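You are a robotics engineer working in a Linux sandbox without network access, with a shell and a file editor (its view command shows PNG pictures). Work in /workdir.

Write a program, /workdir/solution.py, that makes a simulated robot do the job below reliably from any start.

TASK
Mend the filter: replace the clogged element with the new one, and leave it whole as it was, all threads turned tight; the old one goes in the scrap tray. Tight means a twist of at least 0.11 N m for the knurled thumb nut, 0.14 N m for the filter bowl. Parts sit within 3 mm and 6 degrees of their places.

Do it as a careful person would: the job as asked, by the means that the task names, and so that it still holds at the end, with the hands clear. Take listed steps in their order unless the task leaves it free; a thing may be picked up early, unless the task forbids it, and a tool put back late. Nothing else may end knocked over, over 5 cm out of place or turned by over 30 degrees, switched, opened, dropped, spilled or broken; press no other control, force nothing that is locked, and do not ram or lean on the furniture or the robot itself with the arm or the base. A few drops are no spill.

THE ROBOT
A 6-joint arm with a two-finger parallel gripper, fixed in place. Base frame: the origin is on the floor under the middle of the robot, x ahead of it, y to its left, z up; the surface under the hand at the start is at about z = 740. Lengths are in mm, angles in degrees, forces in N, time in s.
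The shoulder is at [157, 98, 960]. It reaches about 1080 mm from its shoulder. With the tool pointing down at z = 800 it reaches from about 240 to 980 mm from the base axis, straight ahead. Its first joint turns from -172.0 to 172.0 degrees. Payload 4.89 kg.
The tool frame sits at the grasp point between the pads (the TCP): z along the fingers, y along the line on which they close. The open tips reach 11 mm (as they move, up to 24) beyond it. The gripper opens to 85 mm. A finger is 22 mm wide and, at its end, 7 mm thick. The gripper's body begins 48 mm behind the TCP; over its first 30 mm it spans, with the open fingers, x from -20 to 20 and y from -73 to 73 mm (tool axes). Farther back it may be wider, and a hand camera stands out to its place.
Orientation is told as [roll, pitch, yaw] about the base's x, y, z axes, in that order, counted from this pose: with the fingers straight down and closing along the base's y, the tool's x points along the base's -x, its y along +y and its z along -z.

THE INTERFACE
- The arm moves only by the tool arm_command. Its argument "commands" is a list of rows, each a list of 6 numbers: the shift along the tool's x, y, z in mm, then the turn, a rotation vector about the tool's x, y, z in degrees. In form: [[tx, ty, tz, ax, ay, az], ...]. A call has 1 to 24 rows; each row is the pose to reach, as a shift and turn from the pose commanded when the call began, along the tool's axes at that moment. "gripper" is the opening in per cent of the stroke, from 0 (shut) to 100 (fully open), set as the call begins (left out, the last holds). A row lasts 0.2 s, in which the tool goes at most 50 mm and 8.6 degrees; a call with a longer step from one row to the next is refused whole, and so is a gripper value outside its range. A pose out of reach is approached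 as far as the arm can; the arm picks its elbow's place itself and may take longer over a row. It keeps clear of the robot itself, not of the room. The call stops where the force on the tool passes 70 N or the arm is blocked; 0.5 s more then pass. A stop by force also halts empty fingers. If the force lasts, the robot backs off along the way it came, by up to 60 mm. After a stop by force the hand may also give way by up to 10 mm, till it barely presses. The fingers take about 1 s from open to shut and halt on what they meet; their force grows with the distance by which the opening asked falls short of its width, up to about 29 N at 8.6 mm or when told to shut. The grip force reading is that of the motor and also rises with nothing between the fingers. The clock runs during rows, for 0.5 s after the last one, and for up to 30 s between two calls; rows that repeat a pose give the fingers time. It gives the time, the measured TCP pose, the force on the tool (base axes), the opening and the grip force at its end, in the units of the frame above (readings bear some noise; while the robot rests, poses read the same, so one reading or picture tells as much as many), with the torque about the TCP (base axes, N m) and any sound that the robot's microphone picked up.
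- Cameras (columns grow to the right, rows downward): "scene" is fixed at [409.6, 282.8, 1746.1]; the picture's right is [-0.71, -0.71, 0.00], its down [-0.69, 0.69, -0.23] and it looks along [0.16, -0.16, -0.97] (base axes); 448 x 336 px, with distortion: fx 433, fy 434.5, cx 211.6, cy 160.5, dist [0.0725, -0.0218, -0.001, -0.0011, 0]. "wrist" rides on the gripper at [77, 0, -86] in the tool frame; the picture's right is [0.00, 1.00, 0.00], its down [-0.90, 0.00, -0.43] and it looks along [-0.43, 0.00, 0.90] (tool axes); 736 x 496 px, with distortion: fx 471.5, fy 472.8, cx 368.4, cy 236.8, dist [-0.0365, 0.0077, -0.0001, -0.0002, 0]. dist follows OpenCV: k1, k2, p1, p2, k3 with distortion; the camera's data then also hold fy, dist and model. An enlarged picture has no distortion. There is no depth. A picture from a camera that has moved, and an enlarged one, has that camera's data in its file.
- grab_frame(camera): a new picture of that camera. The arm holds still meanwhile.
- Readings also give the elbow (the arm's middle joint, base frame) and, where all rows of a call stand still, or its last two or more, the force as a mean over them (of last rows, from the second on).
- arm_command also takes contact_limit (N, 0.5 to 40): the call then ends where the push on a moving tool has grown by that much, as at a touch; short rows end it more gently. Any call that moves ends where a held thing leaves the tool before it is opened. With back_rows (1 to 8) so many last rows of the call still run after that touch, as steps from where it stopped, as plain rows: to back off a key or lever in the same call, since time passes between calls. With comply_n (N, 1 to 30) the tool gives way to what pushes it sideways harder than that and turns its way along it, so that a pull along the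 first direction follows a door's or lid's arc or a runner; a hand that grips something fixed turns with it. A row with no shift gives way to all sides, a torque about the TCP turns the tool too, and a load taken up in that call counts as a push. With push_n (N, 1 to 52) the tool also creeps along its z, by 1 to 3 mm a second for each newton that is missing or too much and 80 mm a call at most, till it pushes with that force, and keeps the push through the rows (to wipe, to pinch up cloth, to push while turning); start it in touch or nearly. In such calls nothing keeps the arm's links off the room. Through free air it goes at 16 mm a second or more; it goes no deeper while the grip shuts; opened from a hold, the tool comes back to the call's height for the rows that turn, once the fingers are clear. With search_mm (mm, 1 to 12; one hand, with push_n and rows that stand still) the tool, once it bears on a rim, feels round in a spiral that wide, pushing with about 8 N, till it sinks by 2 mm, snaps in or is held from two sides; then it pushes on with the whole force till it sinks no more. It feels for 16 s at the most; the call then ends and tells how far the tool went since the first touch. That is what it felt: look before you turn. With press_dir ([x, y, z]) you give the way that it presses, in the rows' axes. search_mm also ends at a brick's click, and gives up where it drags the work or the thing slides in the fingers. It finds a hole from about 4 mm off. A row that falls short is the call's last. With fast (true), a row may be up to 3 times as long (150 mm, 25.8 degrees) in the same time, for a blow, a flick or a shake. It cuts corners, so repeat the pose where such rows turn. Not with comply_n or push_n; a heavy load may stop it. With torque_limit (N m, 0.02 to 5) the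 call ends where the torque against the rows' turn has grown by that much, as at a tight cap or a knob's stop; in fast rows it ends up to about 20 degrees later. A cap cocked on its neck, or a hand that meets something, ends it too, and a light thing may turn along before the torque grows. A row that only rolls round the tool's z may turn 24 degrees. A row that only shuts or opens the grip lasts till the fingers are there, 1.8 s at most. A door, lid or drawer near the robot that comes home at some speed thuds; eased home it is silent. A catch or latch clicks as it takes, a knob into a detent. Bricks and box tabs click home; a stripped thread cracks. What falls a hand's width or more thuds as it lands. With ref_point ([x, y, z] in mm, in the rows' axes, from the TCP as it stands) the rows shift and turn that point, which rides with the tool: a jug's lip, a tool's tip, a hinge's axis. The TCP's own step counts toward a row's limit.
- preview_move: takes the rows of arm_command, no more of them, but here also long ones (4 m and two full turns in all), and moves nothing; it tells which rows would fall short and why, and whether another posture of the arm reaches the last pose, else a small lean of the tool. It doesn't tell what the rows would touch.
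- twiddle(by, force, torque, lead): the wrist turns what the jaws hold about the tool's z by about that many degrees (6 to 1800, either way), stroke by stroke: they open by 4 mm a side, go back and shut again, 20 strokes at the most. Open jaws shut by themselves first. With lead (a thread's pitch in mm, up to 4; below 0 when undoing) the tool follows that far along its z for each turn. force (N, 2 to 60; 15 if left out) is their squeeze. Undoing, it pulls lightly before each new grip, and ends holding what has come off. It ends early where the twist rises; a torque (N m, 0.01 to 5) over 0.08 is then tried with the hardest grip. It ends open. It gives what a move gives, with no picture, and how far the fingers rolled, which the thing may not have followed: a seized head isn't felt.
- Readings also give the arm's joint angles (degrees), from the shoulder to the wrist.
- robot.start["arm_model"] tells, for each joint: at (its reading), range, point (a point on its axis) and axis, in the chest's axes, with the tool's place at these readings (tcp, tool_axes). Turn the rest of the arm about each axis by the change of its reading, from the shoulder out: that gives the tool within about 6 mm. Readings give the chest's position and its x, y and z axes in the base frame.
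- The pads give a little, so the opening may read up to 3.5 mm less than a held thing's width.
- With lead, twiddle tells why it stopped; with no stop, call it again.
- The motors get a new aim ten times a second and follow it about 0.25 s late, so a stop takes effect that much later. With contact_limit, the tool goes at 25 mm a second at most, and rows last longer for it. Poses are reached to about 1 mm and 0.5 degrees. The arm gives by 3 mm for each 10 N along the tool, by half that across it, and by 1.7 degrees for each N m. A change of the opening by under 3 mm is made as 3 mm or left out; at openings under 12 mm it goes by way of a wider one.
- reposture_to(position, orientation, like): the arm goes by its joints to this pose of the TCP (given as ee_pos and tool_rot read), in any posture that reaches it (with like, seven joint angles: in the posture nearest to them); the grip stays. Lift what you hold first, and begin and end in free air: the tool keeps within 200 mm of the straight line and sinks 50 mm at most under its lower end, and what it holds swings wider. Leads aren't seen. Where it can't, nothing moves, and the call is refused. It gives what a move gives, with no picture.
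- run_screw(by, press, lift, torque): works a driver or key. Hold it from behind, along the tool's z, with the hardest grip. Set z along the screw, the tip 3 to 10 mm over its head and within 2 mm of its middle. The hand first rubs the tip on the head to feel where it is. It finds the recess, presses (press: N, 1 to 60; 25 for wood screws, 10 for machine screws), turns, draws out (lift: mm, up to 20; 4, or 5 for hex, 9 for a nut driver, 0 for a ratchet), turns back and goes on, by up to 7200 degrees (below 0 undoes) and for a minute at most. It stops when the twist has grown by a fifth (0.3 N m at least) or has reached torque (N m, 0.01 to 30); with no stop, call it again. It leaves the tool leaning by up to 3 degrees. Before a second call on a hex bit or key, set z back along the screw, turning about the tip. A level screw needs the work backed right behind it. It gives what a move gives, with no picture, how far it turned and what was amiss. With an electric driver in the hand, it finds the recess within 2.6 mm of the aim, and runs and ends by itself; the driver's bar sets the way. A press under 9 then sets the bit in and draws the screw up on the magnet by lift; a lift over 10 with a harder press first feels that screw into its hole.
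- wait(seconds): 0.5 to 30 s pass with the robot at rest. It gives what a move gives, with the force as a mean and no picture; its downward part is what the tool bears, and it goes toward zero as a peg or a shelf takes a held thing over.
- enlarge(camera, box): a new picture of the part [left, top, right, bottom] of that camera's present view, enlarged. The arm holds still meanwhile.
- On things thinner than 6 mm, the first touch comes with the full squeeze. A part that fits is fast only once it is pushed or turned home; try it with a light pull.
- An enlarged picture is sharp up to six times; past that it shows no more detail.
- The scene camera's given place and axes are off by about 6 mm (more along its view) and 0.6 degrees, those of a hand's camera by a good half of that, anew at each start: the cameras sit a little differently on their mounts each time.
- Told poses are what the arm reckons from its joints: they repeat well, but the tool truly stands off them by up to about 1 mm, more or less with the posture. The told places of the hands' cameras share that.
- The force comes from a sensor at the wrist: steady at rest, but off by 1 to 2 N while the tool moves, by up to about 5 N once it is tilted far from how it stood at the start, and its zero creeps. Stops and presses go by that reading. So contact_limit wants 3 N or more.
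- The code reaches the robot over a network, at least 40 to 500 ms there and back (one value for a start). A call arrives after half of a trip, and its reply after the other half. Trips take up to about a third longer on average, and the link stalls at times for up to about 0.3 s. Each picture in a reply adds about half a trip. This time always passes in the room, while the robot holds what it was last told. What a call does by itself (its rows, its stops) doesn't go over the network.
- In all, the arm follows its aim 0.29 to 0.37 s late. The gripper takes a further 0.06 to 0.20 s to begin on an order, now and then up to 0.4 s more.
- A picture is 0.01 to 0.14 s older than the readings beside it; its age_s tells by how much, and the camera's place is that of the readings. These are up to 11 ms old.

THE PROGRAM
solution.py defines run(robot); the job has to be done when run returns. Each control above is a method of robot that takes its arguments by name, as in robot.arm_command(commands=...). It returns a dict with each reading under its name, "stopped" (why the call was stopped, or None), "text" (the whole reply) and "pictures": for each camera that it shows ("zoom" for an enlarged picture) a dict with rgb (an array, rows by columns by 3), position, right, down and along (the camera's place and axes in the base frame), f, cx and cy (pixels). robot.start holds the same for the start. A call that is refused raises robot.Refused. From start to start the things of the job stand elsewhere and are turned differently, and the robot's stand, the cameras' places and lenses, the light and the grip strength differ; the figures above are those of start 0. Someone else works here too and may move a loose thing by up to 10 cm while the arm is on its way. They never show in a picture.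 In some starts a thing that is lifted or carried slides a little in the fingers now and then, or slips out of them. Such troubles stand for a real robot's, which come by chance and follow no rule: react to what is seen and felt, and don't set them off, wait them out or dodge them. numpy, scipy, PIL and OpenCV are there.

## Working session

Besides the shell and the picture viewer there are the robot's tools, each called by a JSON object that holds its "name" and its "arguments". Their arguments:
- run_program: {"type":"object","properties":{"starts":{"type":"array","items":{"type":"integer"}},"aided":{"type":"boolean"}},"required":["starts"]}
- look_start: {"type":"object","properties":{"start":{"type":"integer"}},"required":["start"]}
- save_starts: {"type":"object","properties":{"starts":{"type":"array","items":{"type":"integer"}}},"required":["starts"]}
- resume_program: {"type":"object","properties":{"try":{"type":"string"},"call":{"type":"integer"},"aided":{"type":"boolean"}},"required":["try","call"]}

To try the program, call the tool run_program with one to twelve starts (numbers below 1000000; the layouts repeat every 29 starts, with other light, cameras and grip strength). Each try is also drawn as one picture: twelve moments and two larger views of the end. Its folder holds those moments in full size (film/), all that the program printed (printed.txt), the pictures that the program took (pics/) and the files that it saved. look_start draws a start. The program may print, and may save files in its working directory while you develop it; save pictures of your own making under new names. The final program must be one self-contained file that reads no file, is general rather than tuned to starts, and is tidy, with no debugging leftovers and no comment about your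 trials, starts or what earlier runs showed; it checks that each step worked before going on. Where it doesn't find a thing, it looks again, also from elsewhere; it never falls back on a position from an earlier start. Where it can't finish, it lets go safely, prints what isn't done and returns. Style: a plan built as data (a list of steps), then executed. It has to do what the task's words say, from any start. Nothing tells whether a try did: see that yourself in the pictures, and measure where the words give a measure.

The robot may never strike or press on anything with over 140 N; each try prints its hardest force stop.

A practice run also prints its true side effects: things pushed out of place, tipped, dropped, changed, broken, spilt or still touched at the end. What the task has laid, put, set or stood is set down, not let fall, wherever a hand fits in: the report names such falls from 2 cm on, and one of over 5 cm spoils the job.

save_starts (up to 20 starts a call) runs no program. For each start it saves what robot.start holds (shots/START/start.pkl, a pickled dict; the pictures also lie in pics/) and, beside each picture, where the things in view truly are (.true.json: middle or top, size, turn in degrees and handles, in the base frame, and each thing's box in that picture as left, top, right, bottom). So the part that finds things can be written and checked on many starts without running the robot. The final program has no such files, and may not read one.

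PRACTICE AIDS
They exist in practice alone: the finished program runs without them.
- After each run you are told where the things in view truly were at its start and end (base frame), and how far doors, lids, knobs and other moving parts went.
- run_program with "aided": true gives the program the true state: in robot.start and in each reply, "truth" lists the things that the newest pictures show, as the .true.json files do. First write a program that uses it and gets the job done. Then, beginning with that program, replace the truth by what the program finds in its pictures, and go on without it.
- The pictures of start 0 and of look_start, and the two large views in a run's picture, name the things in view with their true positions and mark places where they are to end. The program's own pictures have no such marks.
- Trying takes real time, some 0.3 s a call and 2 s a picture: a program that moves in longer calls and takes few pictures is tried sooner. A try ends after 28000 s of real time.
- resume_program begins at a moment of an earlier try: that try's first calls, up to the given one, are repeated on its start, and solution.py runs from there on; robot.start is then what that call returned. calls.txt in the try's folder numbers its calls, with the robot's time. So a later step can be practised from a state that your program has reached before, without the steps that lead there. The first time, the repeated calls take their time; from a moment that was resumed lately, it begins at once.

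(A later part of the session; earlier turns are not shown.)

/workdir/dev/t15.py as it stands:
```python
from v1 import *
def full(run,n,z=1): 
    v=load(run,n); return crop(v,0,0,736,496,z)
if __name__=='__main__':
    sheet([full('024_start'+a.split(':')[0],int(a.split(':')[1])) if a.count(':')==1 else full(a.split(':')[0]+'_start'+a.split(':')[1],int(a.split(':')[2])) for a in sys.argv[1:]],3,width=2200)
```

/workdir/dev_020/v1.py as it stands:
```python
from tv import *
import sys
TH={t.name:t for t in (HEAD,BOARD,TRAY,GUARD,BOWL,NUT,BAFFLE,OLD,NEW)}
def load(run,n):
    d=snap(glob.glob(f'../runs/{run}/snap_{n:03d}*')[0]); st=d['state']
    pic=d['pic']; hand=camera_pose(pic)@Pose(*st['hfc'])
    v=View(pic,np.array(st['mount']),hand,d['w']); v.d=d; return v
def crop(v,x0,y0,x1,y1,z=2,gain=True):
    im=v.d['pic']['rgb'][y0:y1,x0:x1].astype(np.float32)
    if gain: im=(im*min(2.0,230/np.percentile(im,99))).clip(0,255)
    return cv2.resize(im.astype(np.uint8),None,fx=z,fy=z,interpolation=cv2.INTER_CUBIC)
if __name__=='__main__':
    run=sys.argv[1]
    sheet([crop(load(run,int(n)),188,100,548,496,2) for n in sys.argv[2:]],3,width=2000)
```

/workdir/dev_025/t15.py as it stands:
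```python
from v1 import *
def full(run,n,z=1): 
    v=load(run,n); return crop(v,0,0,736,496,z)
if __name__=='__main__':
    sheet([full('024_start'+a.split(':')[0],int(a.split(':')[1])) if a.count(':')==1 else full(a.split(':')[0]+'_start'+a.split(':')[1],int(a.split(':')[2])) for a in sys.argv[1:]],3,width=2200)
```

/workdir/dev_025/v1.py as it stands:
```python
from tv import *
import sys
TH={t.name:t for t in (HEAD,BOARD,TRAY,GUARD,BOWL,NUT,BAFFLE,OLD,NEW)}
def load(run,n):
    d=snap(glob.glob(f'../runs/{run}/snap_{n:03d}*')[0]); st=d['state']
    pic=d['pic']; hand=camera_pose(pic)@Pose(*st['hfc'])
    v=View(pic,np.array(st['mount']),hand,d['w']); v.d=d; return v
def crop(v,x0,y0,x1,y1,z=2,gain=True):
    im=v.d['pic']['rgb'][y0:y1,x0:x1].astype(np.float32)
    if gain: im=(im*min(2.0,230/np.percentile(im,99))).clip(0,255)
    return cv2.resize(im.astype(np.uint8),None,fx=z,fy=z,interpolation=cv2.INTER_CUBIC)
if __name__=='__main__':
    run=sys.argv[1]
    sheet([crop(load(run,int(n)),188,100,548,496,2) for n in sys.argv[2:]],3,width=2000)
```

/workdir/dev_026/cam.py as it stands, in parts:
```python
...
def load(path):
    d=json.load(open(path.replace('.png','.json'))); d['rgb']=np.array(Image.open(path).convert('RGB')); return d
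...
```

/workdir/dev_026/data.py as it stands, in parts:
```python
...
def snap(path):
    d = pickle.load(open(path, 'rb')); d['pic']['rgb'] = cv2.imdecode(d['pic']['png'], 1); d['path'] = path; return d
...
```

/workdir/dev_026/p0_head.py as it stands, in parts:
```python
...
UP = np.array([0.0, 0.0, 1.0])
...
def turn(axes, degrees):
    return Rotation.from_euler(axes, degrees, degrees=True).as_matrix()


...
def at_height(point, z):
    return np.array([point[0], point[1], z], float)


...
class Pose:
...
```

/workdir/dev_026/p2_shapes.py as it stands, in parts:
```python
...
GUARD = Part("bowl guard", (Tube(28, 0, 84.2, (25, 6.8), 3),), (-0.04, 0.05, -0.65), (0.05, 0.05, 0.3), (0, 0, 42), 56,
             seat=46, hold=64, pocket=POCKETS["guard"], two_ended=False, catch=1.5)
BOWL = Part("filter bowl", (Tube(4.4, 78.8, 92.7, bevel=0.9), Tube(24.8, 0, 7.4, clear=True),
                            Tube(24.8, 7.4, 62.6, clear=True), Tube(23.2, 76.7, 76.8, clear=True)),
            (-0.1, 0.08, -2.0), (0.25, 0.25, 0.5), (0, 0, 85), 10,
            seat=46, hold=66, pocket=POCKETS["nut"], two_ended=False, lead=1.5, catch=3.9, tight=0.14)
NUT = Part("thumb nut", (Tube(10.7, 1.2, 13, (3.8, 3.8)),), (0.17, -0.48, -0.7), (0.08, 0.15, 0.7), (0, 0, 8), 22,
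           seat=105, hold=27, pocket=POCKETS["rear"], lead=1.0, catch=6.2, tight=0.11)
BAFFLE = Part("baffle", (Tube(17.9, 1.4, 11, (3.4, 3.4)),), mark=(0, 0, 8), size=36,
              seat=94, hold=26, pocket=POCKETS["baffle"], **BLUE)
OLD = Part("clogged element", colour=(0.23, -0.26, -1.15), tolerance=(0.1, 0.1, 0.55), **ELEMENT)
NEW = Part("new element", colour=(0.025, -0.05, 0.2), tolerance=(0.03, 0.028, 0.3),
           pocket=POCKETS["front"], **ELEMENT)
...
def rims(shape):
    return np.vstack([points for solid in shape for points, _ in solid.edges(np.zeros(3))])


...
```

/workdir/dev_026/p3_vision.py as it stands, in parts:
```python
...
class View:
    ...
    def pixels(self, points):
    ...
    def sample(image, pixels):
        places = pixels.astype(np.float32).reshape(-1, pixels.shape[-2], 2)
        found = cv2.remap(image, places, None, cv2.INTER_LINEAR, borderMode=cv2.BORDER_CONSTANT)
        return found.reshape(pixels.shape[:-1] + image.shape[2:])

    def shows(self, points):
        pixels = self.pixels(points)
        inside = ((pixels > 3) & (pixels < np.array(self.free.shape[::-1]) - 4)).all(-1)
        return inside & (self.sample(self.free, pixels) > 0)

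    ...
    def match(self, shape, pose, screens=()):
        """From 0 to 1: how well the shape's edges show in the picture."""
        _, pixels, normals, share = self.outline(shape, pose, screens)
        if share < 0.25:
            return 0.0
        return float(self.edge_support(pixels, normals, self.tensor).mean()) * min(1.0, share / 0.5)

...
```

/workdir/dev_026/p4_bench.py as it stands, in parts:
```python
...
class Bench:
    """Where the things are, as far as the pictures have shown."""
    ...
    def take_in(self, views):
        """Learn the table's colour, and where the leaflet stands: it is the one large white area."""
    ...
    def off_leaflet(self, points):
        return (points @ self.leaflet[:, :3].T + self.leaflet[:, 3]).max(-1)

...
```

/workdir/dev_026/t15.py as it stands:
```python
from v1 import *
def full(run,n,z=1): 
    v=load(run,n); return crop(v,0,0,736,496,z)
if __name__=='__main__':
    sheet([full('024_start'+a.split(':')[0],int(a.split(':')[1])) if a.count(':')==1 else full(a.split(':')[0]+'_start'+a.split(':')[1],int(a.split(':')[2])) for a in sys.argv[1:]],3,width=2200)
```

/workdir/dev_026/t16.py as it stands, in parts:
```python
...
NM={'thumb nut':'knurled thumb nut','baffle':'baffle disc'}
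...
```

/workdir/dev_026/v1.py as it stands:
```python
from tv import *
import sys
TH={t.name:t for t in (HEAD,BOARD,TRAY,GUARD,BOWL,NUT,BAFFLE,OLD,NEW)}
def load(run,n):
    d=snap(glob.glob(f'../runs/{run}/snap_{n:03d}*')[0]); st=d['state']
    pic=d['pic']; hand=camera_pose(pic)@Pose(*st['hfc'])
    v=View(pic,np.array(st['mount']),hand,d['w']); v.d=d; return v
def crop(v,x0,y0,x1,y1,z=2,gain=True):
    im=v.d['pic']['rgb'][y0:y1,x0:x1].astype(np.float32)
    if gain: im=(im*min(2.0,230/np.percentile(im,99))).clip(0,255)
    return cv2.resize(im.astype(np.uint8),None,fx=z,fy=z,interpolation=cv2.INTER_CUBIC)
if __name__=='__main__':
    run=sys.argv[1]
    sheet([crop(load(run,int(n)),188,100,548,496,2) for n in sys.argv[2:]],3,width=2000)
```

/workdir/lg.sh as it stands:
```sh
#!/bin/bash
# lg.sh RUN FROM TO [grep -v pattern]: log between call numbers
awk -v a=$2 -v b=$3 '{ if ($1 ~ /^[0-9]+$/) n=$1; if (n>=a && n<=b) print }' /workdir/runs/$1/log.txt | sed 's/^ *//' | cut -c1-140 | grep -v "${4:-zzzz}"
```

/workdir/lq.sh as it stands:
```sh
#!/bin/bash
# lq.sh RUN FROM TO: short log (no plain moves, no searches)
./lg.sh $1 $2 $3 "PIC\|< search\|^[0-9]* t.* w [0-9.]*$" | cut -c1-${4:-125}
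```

View /workdir/pics/m.png

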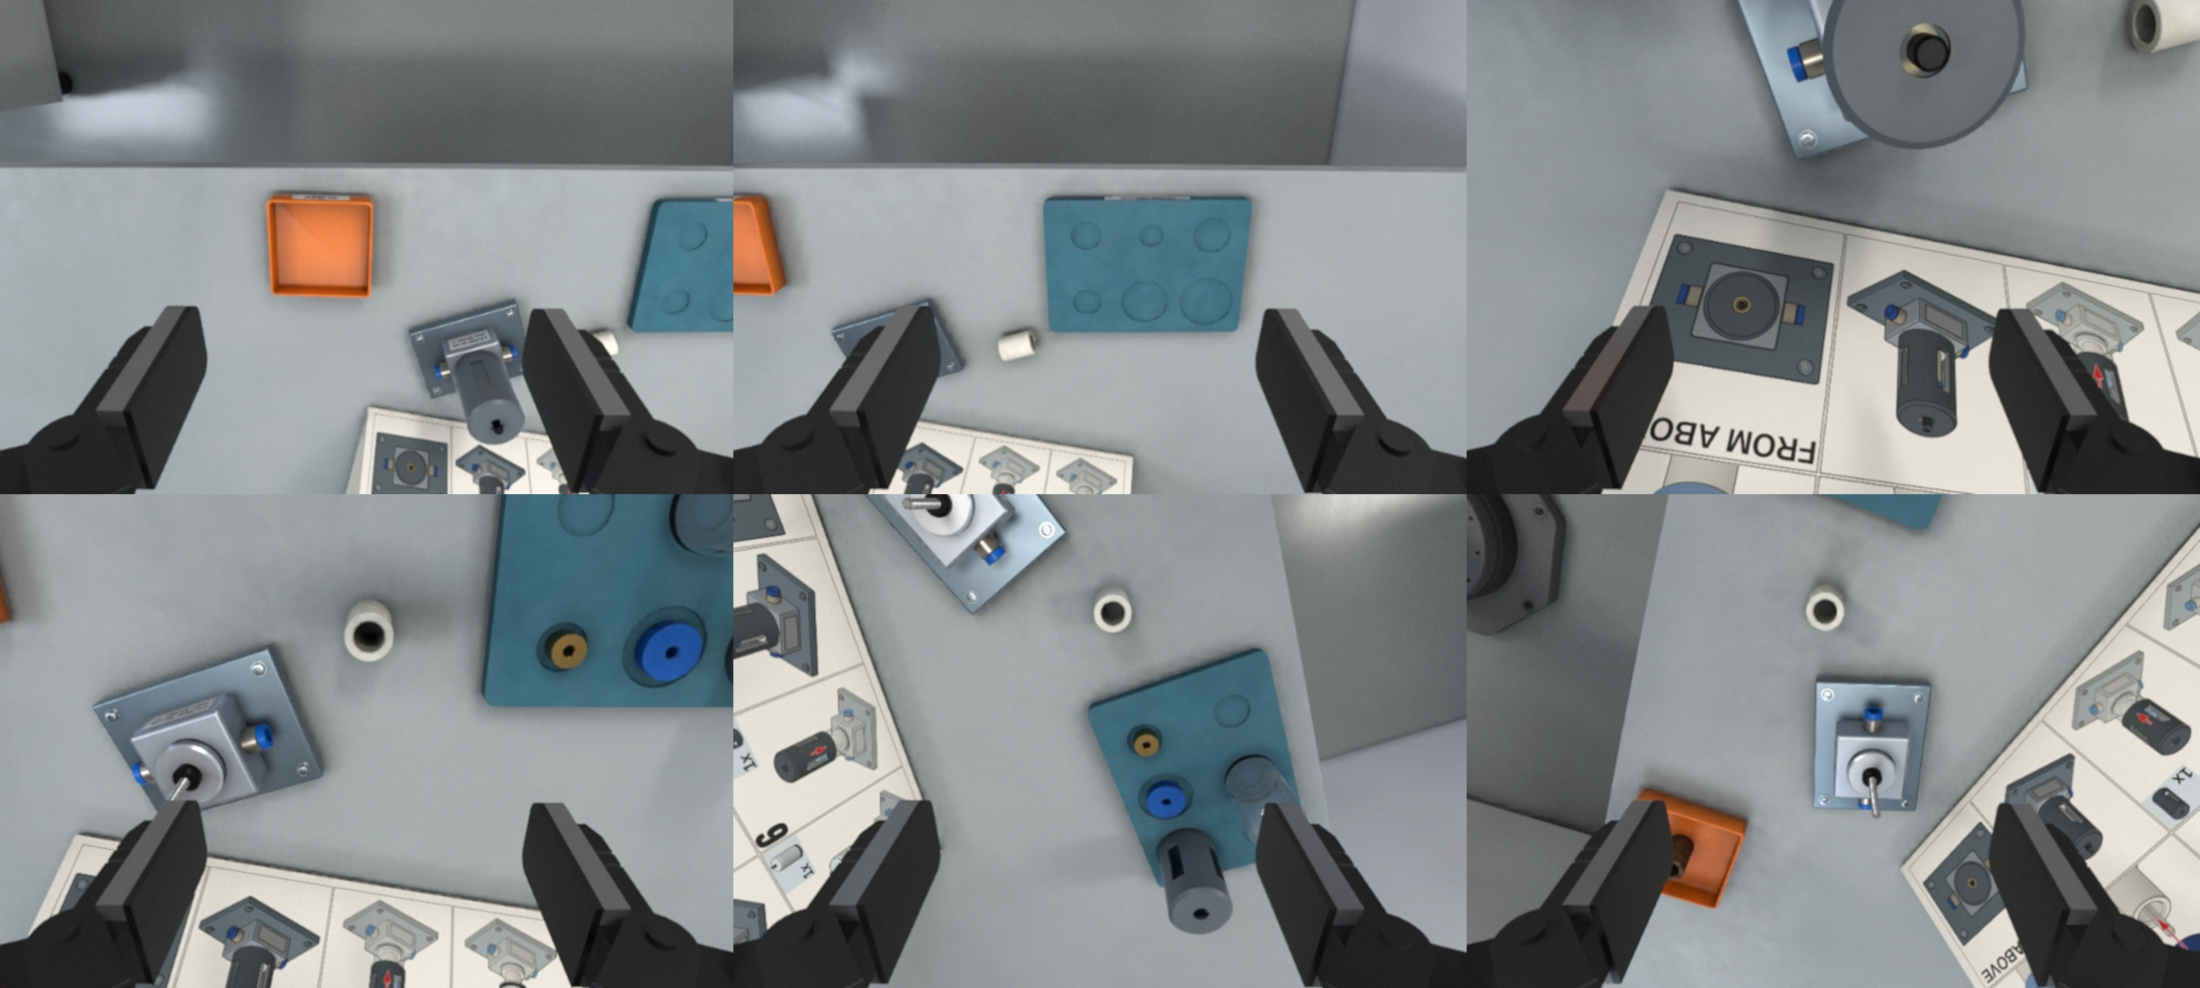

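```bash
cd /workdir/dev; cat > t19.py <<'EOF'
from t16 import *
import re
runs=sorted(glob.glob('../runs/02[3567]_*'))
for r in runs:
    run=r.split('/')[-1]
    ns=[int(f.split('snap_')[1][:3]) for f in sorted(glob.glob(r+'/snap_*_survey.pkl'))][:2]
    vs=[load(run,n) for n in ns]
    b=Bench(); b.take_in(vs)
    T={}
    for f in sorted(glob.glob(r+'/snap_*'))[:14]:
        T.update(snap(f)['T'])
    lf=T.get('air filter leaflet')
    s=''
    if lf:
        ax=turn('z',lf['yaw']+90); c=np.array(lf['centre'],float)
        front=at_height(c,741)-97*ax[:,0]
        s=f"leaflet {c[:2]} yaw {lf['yaw']+90} off {np.round(b.off_leaflet(np.array([front,front+200*ax[:,1],front-200*ax[:,1],front+8*ax[:,0]+5*UP])),0)}"
        # colour of paper
        pts=np.array([front+ax[:,0]*d*96/266+d*UP+ax[:,1]*y for d in range(4,60,3) for y in range(-190,190,5)])
        cs=[]
        for v in vs:
            ok=v.shows(pts)
            if ok.sum()>30: cs.append(v.sample(v.rgb,v.pixels(pts[ok])))
        if cs:
            cs=np.vstack(cs); cs=cs[cs.mean(1)>np.percentile(cs.mean(1),60)]
            q=np.log((np.median(cs,0)+6)/(b.table_colour+6)); s+=f" paper {q[0]-q[1]:.3f} {q[2]-q[1]:.3f} {q.mean():.2f}"
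    print(run,np.round(b.table_colour),len(b.leaflet),s)
EOF
python t19.py
```

```text
023_start10 [179. 177. 172.] 8 leaflet [1040.  266.] yaw 10.0 off [ 3. -1.  6. -3.] paper 0.016 -0.037 0.25
023_start11 [140. 146. 151.] 8 leaflet [988. 181.] yaw -1.0 off [ 4.  4.  4. -2.] paper 0.027 -0.041 0.28
023_start12 [139. 143. 147.] 8 leaflet [902. 335.] yaw 3.0 off [ 4.  4.  4. -2.] paper 0.043 -0.046 0.25
023_start18 [184. 198. 208.] 8 leaflet [890. 157.] yaw 3.0 off [ 1.  1.  1. -5.] paper 0.059 -0.048 0.25
023_start2 [147. 154. 157.] 8 leaflet [957. 283.] yaw -7.0 off [ 3.  3.  3. -3.] paper 0.042 -0.044 0.23
023_start20 [122. 126. 132.] 8 leaflet [965. 215.] yaw -19.0 off [ 1.  1.  1. -5.] paper 0.048 -0.048 0.18
023_start22 [146. 156. 163.] 8 leaflet [955. 293.] yaw 5.0 off [-1. -1. -1. -6.] paper 0.041 -0.042 0.28
023_start23 [154. 160. 163.] 8 leaflet [969. 258.] yaw -14.0 off [-1. -1. -1. -6.] paper 0.025 -0.038 0.27
023_start24 [144. 156. 164.] 8 leaflet [1051.  326.] yaw -9.0 off [6. 9. 3. 0.] paper 0.021 -0.043 0.23
023_start25 [157. 167. 178.] 8 leaflet [1047.  163.] yaw 1.0 off [-1. -1. -1. -6.] paper 0.031 -0.043 0.32
023_start4 [144. 149. 149.] 8 leaflet [1030.  169.] yaw -9.0 off [-1. -1. -1. -6.] paper 0.029 -0.047 0.27
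023_start8 [134. 142. 145.] 8 leaflet [907. 229.] yaw -16.0 off [-1. -1. -1. -6.] paper 0.047 -0.048 0.22
025_start0 [131. 145. 151.] 8 leaflet [909. 228.] yaw 2.0 off [-1. -1. -1. -6.] paper 0.039 -0.041 0.26
025_start1 [154. 162. 172.] 8 leaflet [995. 186.] yaw -1.0 off [-1. -1.  0. -6.] paper 0.039 -0.049 0.30
025_start13 [131. 141. 152.] 8 leaflet [980. 114.] yaw -1.0 off [-1. -1. -1. -6.] paper 0.038 -0.045 0.28
025_start15 [167. 186. 204.] 8 leaflet [919. 351.] yaw 0.0 off [ 1.  1.  1. -5.] paper 0.050 -0.055 0.22
025_start19 [172. 178. 189.] 8 leaflet [1041.  229.] yaw -8.0 off [-1. -1. -1. -6.] paper 0.026 -0.048 0.28
025_start26 [139. 171. 196.] 8 leaflet [974. 398.] yaw -2.0 off [ 2.  2.  2. -4.] paper 0.042 -0.087 0.32
025_start27 [141. 150. 157.] 8 leaflet [1012.  313.] yaw -7.0 off [ 3.  3.  3. -3.] paper 0.038 -0.046 0.20
025_start28 [140. 149. 155.] 8 leaflet [1067.  179.] yaw 7.0 off [ 2.  2.  2. -4.] paper 0.020 -0.040 0.36
025_start3 [138. 149. 157.] 8 leaflet [1103.  218.] yaw -11.0 off [-1.  2. -1. -6.] paper 0.030 -0.038 0.39
025_start5 [133. 147. 158.] 8 leaflet [970. 293.] yaw -6.0 off [ 1.  1.  1. -5.] paper 0.031 -0.040 0.23
025_start6 [125. 134. 146.] 8 leaflet [973. 151.] yaw 5.0 off [-1. -1. -1. -6.] paper 0.045 -0.044 0.31
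025_start7 [84. 91. 97.] 8 leaflet [929. 128.] yaw -8.0 off [ 1.  1.  1. -5.] paper 0.046 -0.050 0.24
026_start100 [126. 137. 146.] 8 leaflet [980. 114.] yaw -1.0 off [-1. -1. -1. -6.] paper 0.042 -0.047 0.30
026_start101 [123. 143. 156.] 8 leaflet [898. 165.] yaw 9.0 off [-0. -0. -0. -6.] paper 0.049 -0.043 0.28
026_start102 [127. 141. 154.] 8 leaflet [919. 351.] yaw 0.0 off [ 5.  5.  5. -1.] paper 0.052 -0.045 0.31
026_start103 [135. 147. 156.] 8 leaflet [938. 275.] yaw 8.0 off [10. 10. 10.  4.] paper 0.042 -0.044 0.19
026_start104 [154. 163. 165.] 8 leaflet [952. 120.] yaw -12.0 off [ 2.  2.  2. -4.] paper 0.049 -0.048 0.24
026_start105 [161. 168. 175.] 8 leaflet [890. 157.] yaw 3.0 off [-1. -1. -1. -6.] paper 0.039 -0.039 0.28
026_start106 [167. 161. 157.] 8 leaflet [1041.  229.] yaw -8.0 off [-1. -1. -1. -6.] paper 0.025 -0.037 0.31
026_start107 [150. 160. 167.] 8 leaflet [965. 215.] yaw -19.0 off [7. 7. 7. 1.] paper 0.048 -0.046 0.23
026_start108 [149. 161. 168.] 8 leaflet [1011.  239.] yaw -14.0 off [-1. -1. -1. -6.] paper 0.044 -0.042 0.25
026_start109 [145. 166. 182.] 8 leaflet [955. 293.] yaw 5.0 off [-1. -1. -1. -6.] paper 0.043 -0.047 0.25
026_start110 [125. 138. 150.] 8 leaflet [969. 258.] yaw -14.0 off [-1. -1.  1. -6.] paper 0.050 -0.048 0.18
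026_start111 [149. 156. 163.] 8 leaflet [1051.  326.] yaw -9.0 off [ 5.  5.  5. -1.] paper 0.027 -0.043 0.24
027_start112 [125. 131. 135.] 8 leaflet [1047.  163.] yaw 1.0 off [-1. -1. -1. -6.] paper 0.033 -0.042 0.30
027_start113 [144. 149. 151.] 8 leaflet [974. 398.] yaw -2.0 off [ 1.  1.  1. -5.] paper 0.045 -0.047 0.24
027_start114 [150. 152. 157.] 8 leaflet [1012.  313.] yaw -7.0 off [-1. -1. -1. -6.] paper 0.035 -0.041 0.20
027_start115 [151. 149. 147.] 8 leaflet [1067.  180.] yaw 7.0 off [-1. -1. -1. -6.] paper 0.021 -0.037 0.35
027_start116 [142. 153. 162.] 8 leaflet [909. 228.] yaw 2.0 off [-1. -1. -1. -6.] paper 0.038 -0.039 0.23
027_start117 [145. 177. 197.] 8 leaflet [995. 186.] yaw -1.0 off [ 5.  2.  9. -0.] paper 0.034 -0.051 0.27
027_start118 [154. 160. 161.] 8 leaflet [957. 283.] yaw -7.0 off [7. 7. 7. 1.] paper 0.042 -0.041 0.21
027_start119 [130. 128. 132.] 1 leaflet [1103.  218.] yaw -11.0 off [inf inf inf inf] paper 0.003 -0.071 0.43
027_start120 [157. 158. 163.] 8 leaflet [1030.  169.] yaw -9.0 off [-1. -1. -1. -6.] paper 0.020 -0.042 0.25
027_start121 [131. 139. 148.] 8 leaflet [970. 293.] yaw -6.0 off [6. 6. 6. 0.] paper 0.038 -0.044 0.25
027_start122 [156. 153. 148.] 8 leaflet [973. 151.] yaw 5.0 off [ 1.  1.  1. -5.] paper 0.034 -0.039 0.20
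027_start123 [154. 160. 165.] 8 leaflet [929. 128.] yaw -8.0 off [-1. -1. -1. -6.] paper 0.042 -0.043 0.21
```

```bash
cd /workdir; ./lq.sh 027_start113 508 960 | grep -v "sight clogged\|sight filter head" | head -120
```

```text
TRUE bowl guard 688 596 820 yaw -63 tilt 0
HOLD bowl guard [ 0.7  0.1 22.7] tilt 0
> offer bowl guard .
> carry <668.0 278.6 961.0 y-1 p-0.0>
TRUE bowl guard 674 364 895 yaw -64 tilt 0
#### DROP bowl guard 21 31 114
511 t995 674.3 364.7 918.0 r 0.0 -0.1 -0.6 F -0.6 -0.9 -0.4 T 0.0 w 60.3 heard: thud
TRUE bowl guard 624 405 768 yaw 169 tilt 90
SLID bowl guard [ 51.   39.8 149.9] tilt 90
TRUE bowl guard 586 413 768 yaw 169 tilt 90
SLID bowl guard [ 89.1  47.4 149.8] tilt 90
! carry Slipped('it slipped out of the fingers')
! offer Slipped('it slipped out of the fingers')
> recover it slipped out of the fingers bowl guard
> find bowl guard [673.9 364.7 740.0 tilt 0 yaw 0]
> pick_up bowl guard
< sight bowl guard True [576.0 453.2 768.0 tilt 90 yaw -46] 0.43
< sight bowl guard False [576.0 453.2 768.0 tilt 90 yaw -46] 0.07
> find bowl guard [576.0 453.2 768.0 tilt 90 yaw -46]
< sight bowl guard False [478.0 57.6 768.0 tilt 90 yaw 4] 0.01
> find bowl guard [478.0 57.6 768.0 tilt 90 yaw 4]
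< sight bowl guard False [558.2 649.5 768.0 tilt 90 yaw -179] 0.02
> find bowl guard [558.2 649.5 768.0 tilt 90 yaw -179]
< sight bowl guard False [463.9 807.6 768.0 tilt 90 yaw 0] 0.02
> find bowl guard [463.9 807.6 768.0 tilt 90 yaw 0]
! pick_up Trouble('the bowl guard cannot be kept in sight')
> recover the bowl guard cannot be kept in sight bowl guard
> find bowl guard [372.4 -49.1 768.0 tilt 90 yaw 13]
> pick_up bowl guard
< sight bowl guard False [585.4 443.0 740.0 tilt 0 yaw -0] 0.08
> find bowl guard [585.4 443.0 740.0 tilt 0 yaw -0]
< sight bowl guard False [371.2 -40.8 768.0 tilt 90 yaw 11] 0.02
> find bowl guard [371.2 -40.8 768.0 tilt 90 yaw 11]
< sight bowl guard False [691.6 284.3 780.0 tilt 90 yaw 118] 0.06
> find bowl guard [691.6 284.3 780.0 tilt 90 yaw 118]
< sight bowl guard False [620.1 65.5 768.0 tilt 92 yaw 29] 0.02
> find bowl guard [620.1 65.5 768.0 tilt 92 yaw 29]
< sight bowl guard True [501.0 -492.4 768.0 tilt 90 yaw -155] 0.45
! pick_up Trouble('the bowl guard cannot be kept in sight')
> recover the bowl guard cannot be kept in sight bowl guard
> find bowl guard [501.0 -492.4 768.0 tilt 90 yaw -155]
> pick_up bowl guard
< sight bowl guard False [477.5 166.7 768.0 tilt 90 yaw 0] 0.01
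> find bowl guard [477.5 166.7 768.0 tilt 90 yaw 0]
< sight bowl guard False [639.9 276.8 780.0 tilt 90 yaw -73] 0.12
> find bowl guard [639.9 276.8 780.0 tilt 90 yaw -73]
< sight bowl guard False [559.7 94.0 768.0 tilt 90 yaw -178] 0.01
> find bowl guard [559.7 94.0 768.0 tilt 90 yaw -178]
< sight bowl guard False [475.8 713.1 768.0 tilt 90 yaw -3] 0.01
> find bowl guard [475.8 713.1 768.0 tilt 90 yaw -3]
< sight bowl guard True [459.6 -459.0 768.0 tilt 93 yaw -90] 0.52
! pick_up Trouble('the bowl guard cannot be kept in sight')
> recover the bowl guard cannot be kept in sight bowl guard
> find bowl guard [459.6 -459.0 768.0 tilt 93 yaw -90]
> pick_up bowl guard
< sight bowl guard True [678.2 -557.3 768.0 tilt 90 yaw 88] 0.44
< sight bowl guard False [678.2 -557.3 768.0 tilt 90 yaw 88] 0.20
> find bowl guard [678.2 -557.3 768.0 tilt 90 yaw 88]
< sight bowl guard True [847.5 -553.1 768.0 tilt 90 yaw 90] 0.51
< best_grasp <847.4 -487.0 767.8 y-90 p-40.0> 9.10
< best_grasp <847.4 -487.0 767.8 y-90 p-40.0> 9.10
< sight bowl guard False [847.5 -553.1 768.0 tilt 90 yaw 90] 0.05
! pick_up Trouble('the bowl guard is no longer where it was')
> recover the bowl guard is no longer where it was bowl guard
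> find bowl guard [847.5 -553.1 768.0 tilt 90 yaw 90]
> pick_up bowl guard
< sight bowl guard True [577.9 371.7 767.8 tilt 90 yaw 79] 0.89
< best_grasp <590.9 436.4 767.5 y79 p50.0> 9.21
< best_grasp <590.9 436.4 767.5 y79 p50.0> 9.21
< sight bowl guard True [577.7 371.3 767.9 tilt 91 yaw 79] 0.82
TRUE bowl guard 586 412 793 yaw 168 tilt 90
HOLD bowl guard [16.3 -0.3 19.1] tilt 90
> set_down .
> carry <689.6 596.3 957.0 y0 p0.0>
TRUE bowl guard 674 595 938 yaw 56 tilt 40
< measure_grasp bowl guard 42.75 -0.23 51.02 lean -40.13 match 0.90
< sight service board True [724.5 576.7 740.0 tilt 0 yaw -111] 0.81
TRUE bowl guard 689 596 931 yaw 48 tilt 0
TRUE bowl guard 689 596 817 yaw 49 tilt 0
< measure_grasp bowl guard 42.74 -0.24 51.07 lean -40.13 match 0.86
TRUE bowl guard 689 596 812 yaw 49 tilt 0
TRUE bowl guard 689 596 803 yaw 49 tilt 0
841 t1547 688.9 596.3 820.9 r -0.3 -40.1 0.3 F -0.7 -1.5 1.1 T 0.12 w 56.2 stopped in row 10: touch
TRUE bowl guard 689 596 796 yaw 49 tilt 0
< sight bowl guard True [689.1 596.2 754.2 tilt 1 yaw 0] 0.79
> pick_up bowl guard
< sight bowl guard True [689.2 596.5 754.2 tilt 1 yaw 0] 0.79
< best_grasp <689.2 596.5 818.2 y0 p0.0> 10.00
< sight bowl guard True [689.2 596.6 754.1 tilt 1 yaw 0] 0.86
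TRUE bowl guard 689 596 820 yaw 49 tilt 0
HOLD bowl guard [-0.1 -0.6 22.2] tilt 0
> offer bowl guard .
> carry <667.4 278.8 960.8 y116 p0.2>
854 t1570 673.6 365.5 912.3 r 0.1 0.0 84.5 F -0.5 -0.5 -0.4 T 0.0 w 16.6 stopped in row 21: the held thing left the tool
TRUE bowl guard 623 430 768 yaw 2 tilt 90
SLID bowl guard [-59.4  56.3 144.4] tilt 90
! carry Slipped('it slipped out of the fingers')
! offer Slipped('it slipped out of the fingers')
> recover it slipped out of the fingers bowl guard
855 t1573 673.9 365.6 912.3 r 0.2 0.0 84.6 F -0.7 -0.8 -0.0 T 0.0 w 0.0 heard: thud, thud, thud
TRUE bowl guard 348 -106 28 yaw 71 tilt 90
TRUE bowl guard 349 -103 28 yaw 71 tilt 90
> find bowl guard [673.5 365.5 740.0 tilt 0 yaw 0]
> pick_up bowl guard
< sight bowl guard False [477.1 -164.4 768.0 tilt 90 yaw -0] 0.02
> find bowl guard [477.1 -164.4 768.0 tilt 90 yaw -0]
< sight bowl guard False [558.2 648.7 768.0 tilt 91 yaw -179] 0.01
> find bowl guard [558.2 648.7 768.0 tilt 91 yaw -179]
< sight bowl guard False [474.1 729.3 768.0 tilt 90 yaw 0] 0.02
> find bowl guard [474.1 729.3 768.0 tilt 90 yaw 0]
< sight bowl guard False [372.9 -48.6 768.0 tilt 91 yaw 11] 0.04
> find bowl guard [372.9 -48.6 768.0 tilt 91 yaw 11]
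< sight bowl guard False [477.7 -272.5 768.0 tilt 90 yaw -4] 0.02
> find bowl guard [477.7 -272.5 768.0 tilt 90 yaw -4]
! pick_up Trouble('the bowl guard cannot be kept in sight')
===== let go safely at call 951 cpu 125 mount [-2.02 -1.53  0.49 -0.12 -0.06 -0.07]
```

```bash
cd /workdir; ./lq.sh 027_start114 218 260 | head -30; echo ======; ./lq.sh 027_start117 410 440 | head -30; echo =====; ./lq.sh 027_start121 54 130 | head -70; echo ====;  ./lq.sh 027_start115 312 370 | head -40
```

```text
TRUE new element 709 418 797 yaw -18 tilt 1
HOLD new element [-1.4  1.5 18. ] tilt 1
> offer new element .
> carry <723.3 249.4 931.0 y-0 p0.2>
TRUE new element 714 362 826 yaw -32 tilt 1
#### DROP new element 6 20 67
TRUE new element 609 379 754 yaw -24 tilt 90
SLID new element [85.7 63.5 91.1] tilt 90
224 t457 714.4 360.4 844.7 r 0.1 0.2 26.5 F -0.1 0.1 -0.1 T 0.01 w 0.0 heard: thud
TRUE new element 455 68 14 yaw 7 tilt 90
SLID new element [ 359.7 -147.4  831.7] tilt 90
! carry Slipped('it slipped out of the fingers')
! offer Slipped('it slipped out of the fingers')
> recover it slipped out of the fingers new element
TRUE new element 184 -6 14 yaw 7 tilt 90
TRUE new element 154 -9 14 yaw -173 tilt 90
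> find new element [714.4 360.5 740.0 tilt 0 yaw 0]
> pick_up new element
< sight new element True [741.2 321.0 766.0 tilt 90 yaw 62] 0.31
< sight bowl guard False [724.4 484.6 754.2 tilt 0 yaw -130] 0.42
< sight filter bowl True [787.6 399.9 753.6 tilt 0 yaw -170] 0.64
< best_grasp <750.0 337.7 783.6 y62 p0.0> 3.75
< best_grasp <750.0 337.7 783.6 y62 p0.0> 3.75
< sight new element False [741.2 321.0 766.0 tilt 90 yaw 62] 0.07
! pick_up Trouble('the new element is no longer where it was')
> recover the new element is no longer where it was new element
> find new element [741.2 321.0 766.0 tilt 90 yaw 62]
======
TRUE filter bowl 687 424 825 yaw -5 tilt 0
HOLD filter bowl [ 0.7  0.1 19. ] tilt 0
> offer filter bowl .
> carry <707.0 167.4 959.0 y164 p-0.1>
TRUE filter bowl 703 248 855 yaw 107 tilt 0
#### DROP filter bowl 17 30 68
TRUE filter bowl 492 320 564 yaw 24 tilt 59
SLID filter bowl [-144.7  166.4  310.8] tilt 59
415 t754 701.9 248.8 874.0 r 0.1 -0.2 112.4 F 0.1 0.3 0.0 T 0.0 w 0.0 heard: thud, thud, thud
TRUE filter bowl 959 -283 25 yaw -158 tilt 89
SLID filter bowl [592.6 -36.5 846.9] tilt 89
! carry Slipped('it slipped out of the fingers')
! offer Slipped('it slipped out of the fingers')
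> recover it slipped out of the fingers filter bowl
TRUE filter bowl 970 -281 25 yaw -157 tilt 90
> find filter bowl [701.8 248.7 740.0 tilt 0 yaw 0]
=====
TRUE filter bowl 667 212 868 yaw 158 tilt 0
HOLD filter bowl [-0.3  0.3 18.9] tilt 0
TRUE filter bowl 667 212 940 yaw 158 tilt 0
> set_down .
TRUE filter bowl 664 226 939 yaw 151 tilt 0
#### DROP filter bowl 1 25 153
TRUE filter bowl 504 328 764 yaw 135 tilt 87
SLID filter bowl [-185.4  -40.9  194.9] tilt 87
58 t116 664.7 225.9 958.4 r -0.2 -0.1 160.2 F 0.1 -0.4 0.0 T 0.03 w 0.0 heard: thud
TRUE filter bowl 578 311 25 yaw 10 tilt 90
SLID filter bowl [-108.8  -47.4  933.8] tilt 90
! set_down Slipped('it slipped out of the fingers')
> recover it slipped out of the fingers filter bowl
TRUE filter bowl 595 314 25 yaw 10 tilt 90
> shows_fitted filter bowl 14
< sight filter head True [668.0 211.9 740.0 tilt 0 yaw 98] 0.83
< shows_fitted False
> find filter bowl [664.6 226.2 752.0 tilt 0 yaw 0]
> pick_up filter bowl
< sight filter bowl False [634.9 89.2 776.8 tilt 89 yaw 77] 0.23
> find filter bowl [634.9 89.2 776.8 tilt 89 yaw 77]
< sight filter bowl False [563.3 91.8 764.8 tilt 89 yaw 165] 0.19
> find filter bowl [563.3 91.8 764.8 tilt 89 yaw 165]
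< sight filter bowl False [440.2 142.2 764.8 tilt 89 yaw -88] 0.05
> find filter bowl [440.2 142.2 764.8 tilt 89 yaw -88]
====
TRUE filter bowl 713 450 801 yaw -37 tilt 0
TRUE filter bowl 712 450 825 yaw -37 tilt 0
HOLD filter bowl [ 1.1  0.1 19.5] tilt 0
> offer filter bowl .
> carry <750.5 184.5 959.0 y165 p0.1>
TRUE filter bowl 742 245 912 yaw 91 tilt 0
SLID filter bowl [ 0.6 -0.4 22.4] tilt 0
#### DROP filter bowl 23 30 128
TRUE filter bowl 939 289 764 yaw -173 tilt 90
SLID filter bowl [  85.2 -183.4  170.3] tilt 90
! carry Slipped('it slipped out of the fingers')
! offer Slipped('it slipped out of the fingers')
> recover it slipped out of the fingers filter bowl
> find filter bowl [741.6 245.1 752.0 tilt 0 yaw 0]
> pick_up filter bowl
< sight filter bowl True [938.1 241.9 764.8 tilt 90 yaw 94] 0.44
< best_grasp <936.6 265.1 776.6 y-86 p0.0> -26.80
> drag filter bowl
! drag Trouble('the filter bowl cannot be got at')
! pick_up Trouble('the filter bowl cannot be got at')
> recover the filter bowl cannot be got at filter bowl
> find filter bowl [938.1 241.9 764.8 tilt 90 yaw 94]
> pick_up filter bowl
< sight filter bowl False [720.3 514.3 836.4 tilt 0 yaw -0] 0.03
> find filter bowl [720.3 514.3 836.4 tilt 0 yaw -0]
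```

```bash
cd /workdir/dev; cat > moved.py <<'EOF'
import glob,re,sys,numpy as np
for f in sorted(glob.glob('/workdir/runs/0[12]*/log.txt')):
    L=open(f).read().split('\n'); last={}; step=''; call=''; ctx=''
    for i,l in enumerate(L):
        if '=====' in l: step=l.split('=====')[1].split(' at call')[0]
        m=re.match(r'\s*(\d+) t(\d+) (\S+) (\S+) (\S+) r',l)
        if m: call=m.group(1); p=np.array([float(m.group(k)) for k in (3,4,5)])
        m=re.match(r'\s*TRUE (.*?) (-?\d+) (-?\d+) (-?\d+) yaw (-?\d+) tilt (\d+)',l)
        if m:
            n=m.group(1); c=np.array([int(m.group(k)) for k in (2,3,4)])
            if n in last and call:
                o=last[n]; d=np.linalg.norm((c-o)[:2])
                near=any(('SLID' in x or 'DROP' in x or 'slipped' in x or 'HOLD' in x) for x in L[max(0,i-25):i+4])
                if d>15 and abs(c[2]-o[2])<16 and c[2]<805 and np.linalg.norm(c-p)>70 and not near:
                    print(f.split('/')[-2],call,step,'|',n,o,'->',c,'hand',p)
            last[n]=c
EOF
python moved.py | head -60
```

```text
022_start17 203  fit the baffle | baffle disc [ 655 -225  745] -> [ 706 -261  746] hand [ 652.7 -225.6  800. ]
023_start10 203  fit the baffle | baffle disc [ 764 -245  745] -> [ 719 -197  746] hand [ 763.7 -244.4  794.9]
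023_start10 203  fit the baffle | baffle disc [ 719 -197  746] -> [ 705 -182  745] hand [ 763.7 -244.4  794.9]
023_start25 17  stand the new element ready | new element [782 388 773] -> [741 431 773] hand [781.9 387.5 831.4]
024_start28 218  fit the new element | filter bowl [711 451 801] -> [755 488 801] hand [738.1 386.6 829.8]
027_start113 351  screw the bowl tight | filter bowl [737 502 801] -> [750 559 801] hand [737.8 501.7 886.7]
```

```bash
cd /workdir; ./lg.sh 027_start113 513 545 "^[0-9]* t" | cut -c1-120 | head -50; cd dev;  python t15.py $(ls ../runs/027_start113/snap_5[123]* | sed 's/.*snap_\([0-9]*\).*/027:113:\1/' | head -9)
```

```text
> find bowl guard [673.9 364.7 740.0 tilt 0 yaw 0]
515 PIC put_on-guard_find
< search bowl guard (0.27 [628.2 256.7 779.9 tilt 91 yaw 26])
518 PIC put_on-guard_find
< search bowl guard (0.41 [579.4 380.1 768.0 tilt 90 yaw 79])
520 PIC put_on-guard_find
< search bowl guard (0.36 [530.1 395.4 768.0 tilt 90 yaw -2])
523 PIC put_on-guard_find
< search bowl guard (0.52 [476.6 172.2 768.0 tilt 90 yaw -4])
525 PIC put_on-guard_find
< search bowl guard (0.71 [558.5 645.8 768.0 tilt 91 yaw -180])
> pick_up bowl guard
527 PIC put_on-guard_line_up
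< search bowl guard (0.43 [576.0 453.2 768.0 tilt 90 yaw -46])
< sight bowl guard True [576.0 453.2 768.0 tilt 90 yaw -46] 0.43
529 PIC put_on-guard_line_up
< search bowl guard (0.38 [581.8 376.7 768.0 tilt 90 yaw 90])
< sight bowl guard False [576.0 453.2 768.0 tilt 90 yaw -46] 0.07
> find bowl guard [576.0 453.2 768.0 tilt 90 yaw -46]
532 PIC put_on-guard_find
< search bowl guard (0.46 [464.5 599.5 768.0 tilt 90 yaw 0])
535 PIC put_on-guard_find
< search bowl guard (0.51 [476.8 594.8 767.9 tilt 90 yaw -4])
537 PIC put_on-guard_find
< search bowl guard (0.57 [478.0 57.6 768.0 tilt 90 yaw 4])
539 PIC put_on-guard_line_up
< search bowl guard (0.23 [508.0 -56.2 768.0 tilt 90 yaw -90])
< sight bowl guard False [478.0 57.6 768.0 tilt 90 yaw 4] 0.01
> find bowl guard [478.0 57.6 768.0 tilt 90 yaw 4]
542 PIC put_on-guard_find
< search bowl guard (0.40 [364.1 -81.9 768.0 tilt 90 yaw 0])
545 PIC put_on-guard_find
< search bowl guard (0.50 [631.3 264.8 768.0 tilt 90 yaw -63])
```

View /workdir/pics/m.png

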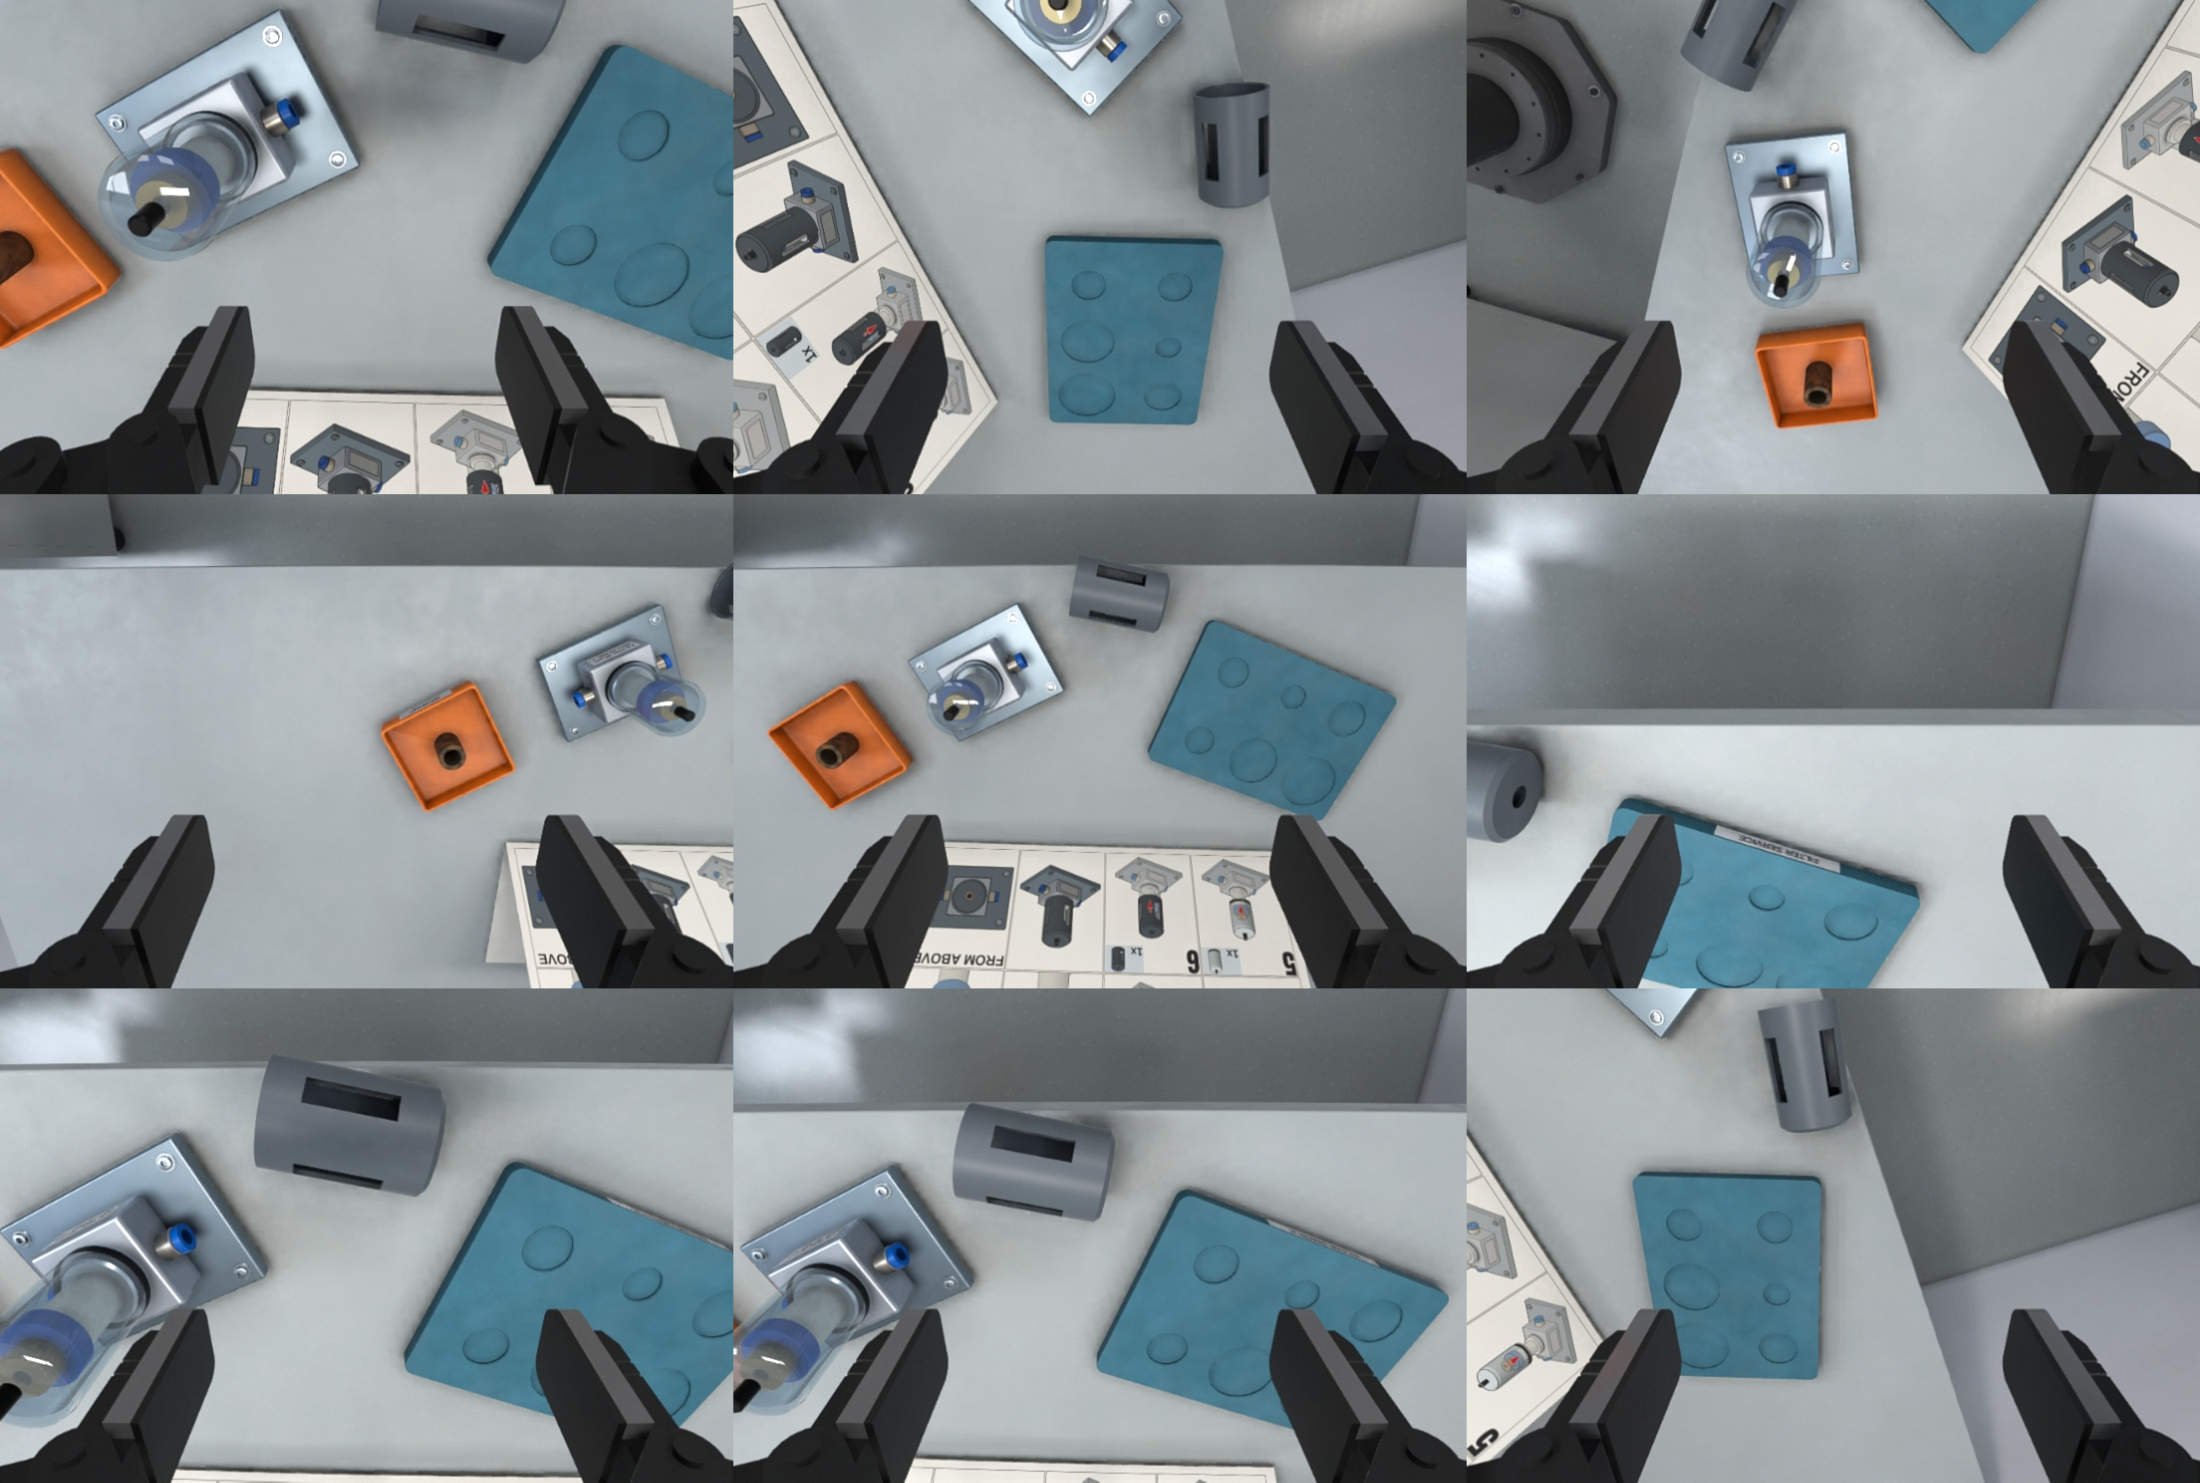

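```bash
cd /workdir/dev; cat tv.py | head -30; cat > mkset.py <<'EOF'
from t16 import *
import pickle
KEY={'guard':GUARD,'bowl':BOWL,'nut':NUT,'baffle':BAFFLE,'clogged':OLD,'new':NEW}
out=[]
for r in sorted(glob.glob('../runs/02[34567]_*')):
    run=r.split('/')[-1]; per={}
    for f in sorted(glob.glob(r+'/snap_*_find.pkl')+glob.glob(r+'/snap_*_line_up.pkl')):
        tag=f.split('snap_')[1][4:]; k=tag.split('-')[1].split('_')[0]
        if k not in KEY: continue
        part=KEY[k]; d=snap(f)
        if d['state']['held']: continue
        t=[t for t in d['truth'] or [] if t['name']==NM.get(part.name,part.name)]
        if not t: continue
        t=t[0]; c=np.array(t['centre'])
        if c[2]<740 or (c[2]>812 and t['tilt']<5): continue
        n=int(f.split('snap_')[1][:3]); 
        if f.endswith('line_up.pkl') and not 30<t['tilt']<150: continue
        v=load(run,n)
        ax=turn('yz',[t['tilt'],t['yaw']+90]); p=Pose(c-ax@part.middle,ax)
        if v.shows(p(rims(part.shape))).mean()<0.7: continue
        key=(k,tuple(np.round(c/10)))
        per[key]=per.get(key,0)+1
        if per[key]<=6: out.append((run,n,part.name,c,t['tilt']))
pickle.dump(out,open('set.pkl','wb')); print(len(out))
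import collections; print(collections.Counter((o[2],30<o[4]<150) for o in out))
EOF
python mkset.py
```

```text
import sys, glob, pickle
src=''.join(open(f'/workdir/dev/{n}').read() for n in sorted(__import__('os').listdir('/workdir/dev')) if n.startswith('p') and n[1].isdigit())
exec(src)
from data import snap, sheet
def view_of(d, mount=np.zeros(6)):
    hand=Pose(np.array(d['p'],float), turn('xyz', d['rot'])@TOOL_DOWN)
    v=View(d["pic"], mount, hand, d["w"]); v.d=d; return v
def draw(v, items, crop=None, zoom=2, mask=False):
    im=v.d['pic']['rgb'].astype(np.float32); im=(im*min(2.0,200/np.percentile(im,98))).clip(0,255).astype(np.uint8)
    if mask: im[v.free==0,0]=120
    im=cv2.resize(im,None,fx=zoom,fy=zoom,interpolation=cv2.INTER_CUBIC)
    allp=[]
    for it in items:
        _,px,_,_=v.outline(*it); allp.append(px)
        for p in (px+.5)*zoom-.5: cv2.circle(im,(int(round(p[0])),int(round(p[1]))),0 if zoom<2 else 1,(255,0,0),-1)
    if crop:
        c=((np.vstack(allp).min(0)+np.vstack(allp).max(0))/2*zoom).astype(int) if len(np.vstack(allp)) else np.array([368,248])*zoom
        im=cv2.getRectSubPix(im,(crop,crop),(float(c[0]),float(c[1])))
    return im
314
Counter({('filter bowl', True): 71, ('bowl guard', True): 63, ('new element', True): 48, ('baffle', False): 30, ('thumb nut', False): 24, ('new element', False): 21, ('bowl guard', False): 18, ('thumb nut', True): 12, ('filter bowl', False): 9, ('clogged element', True): 8, ('baffle', True): 7, ('clogged element', False): 3})
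```

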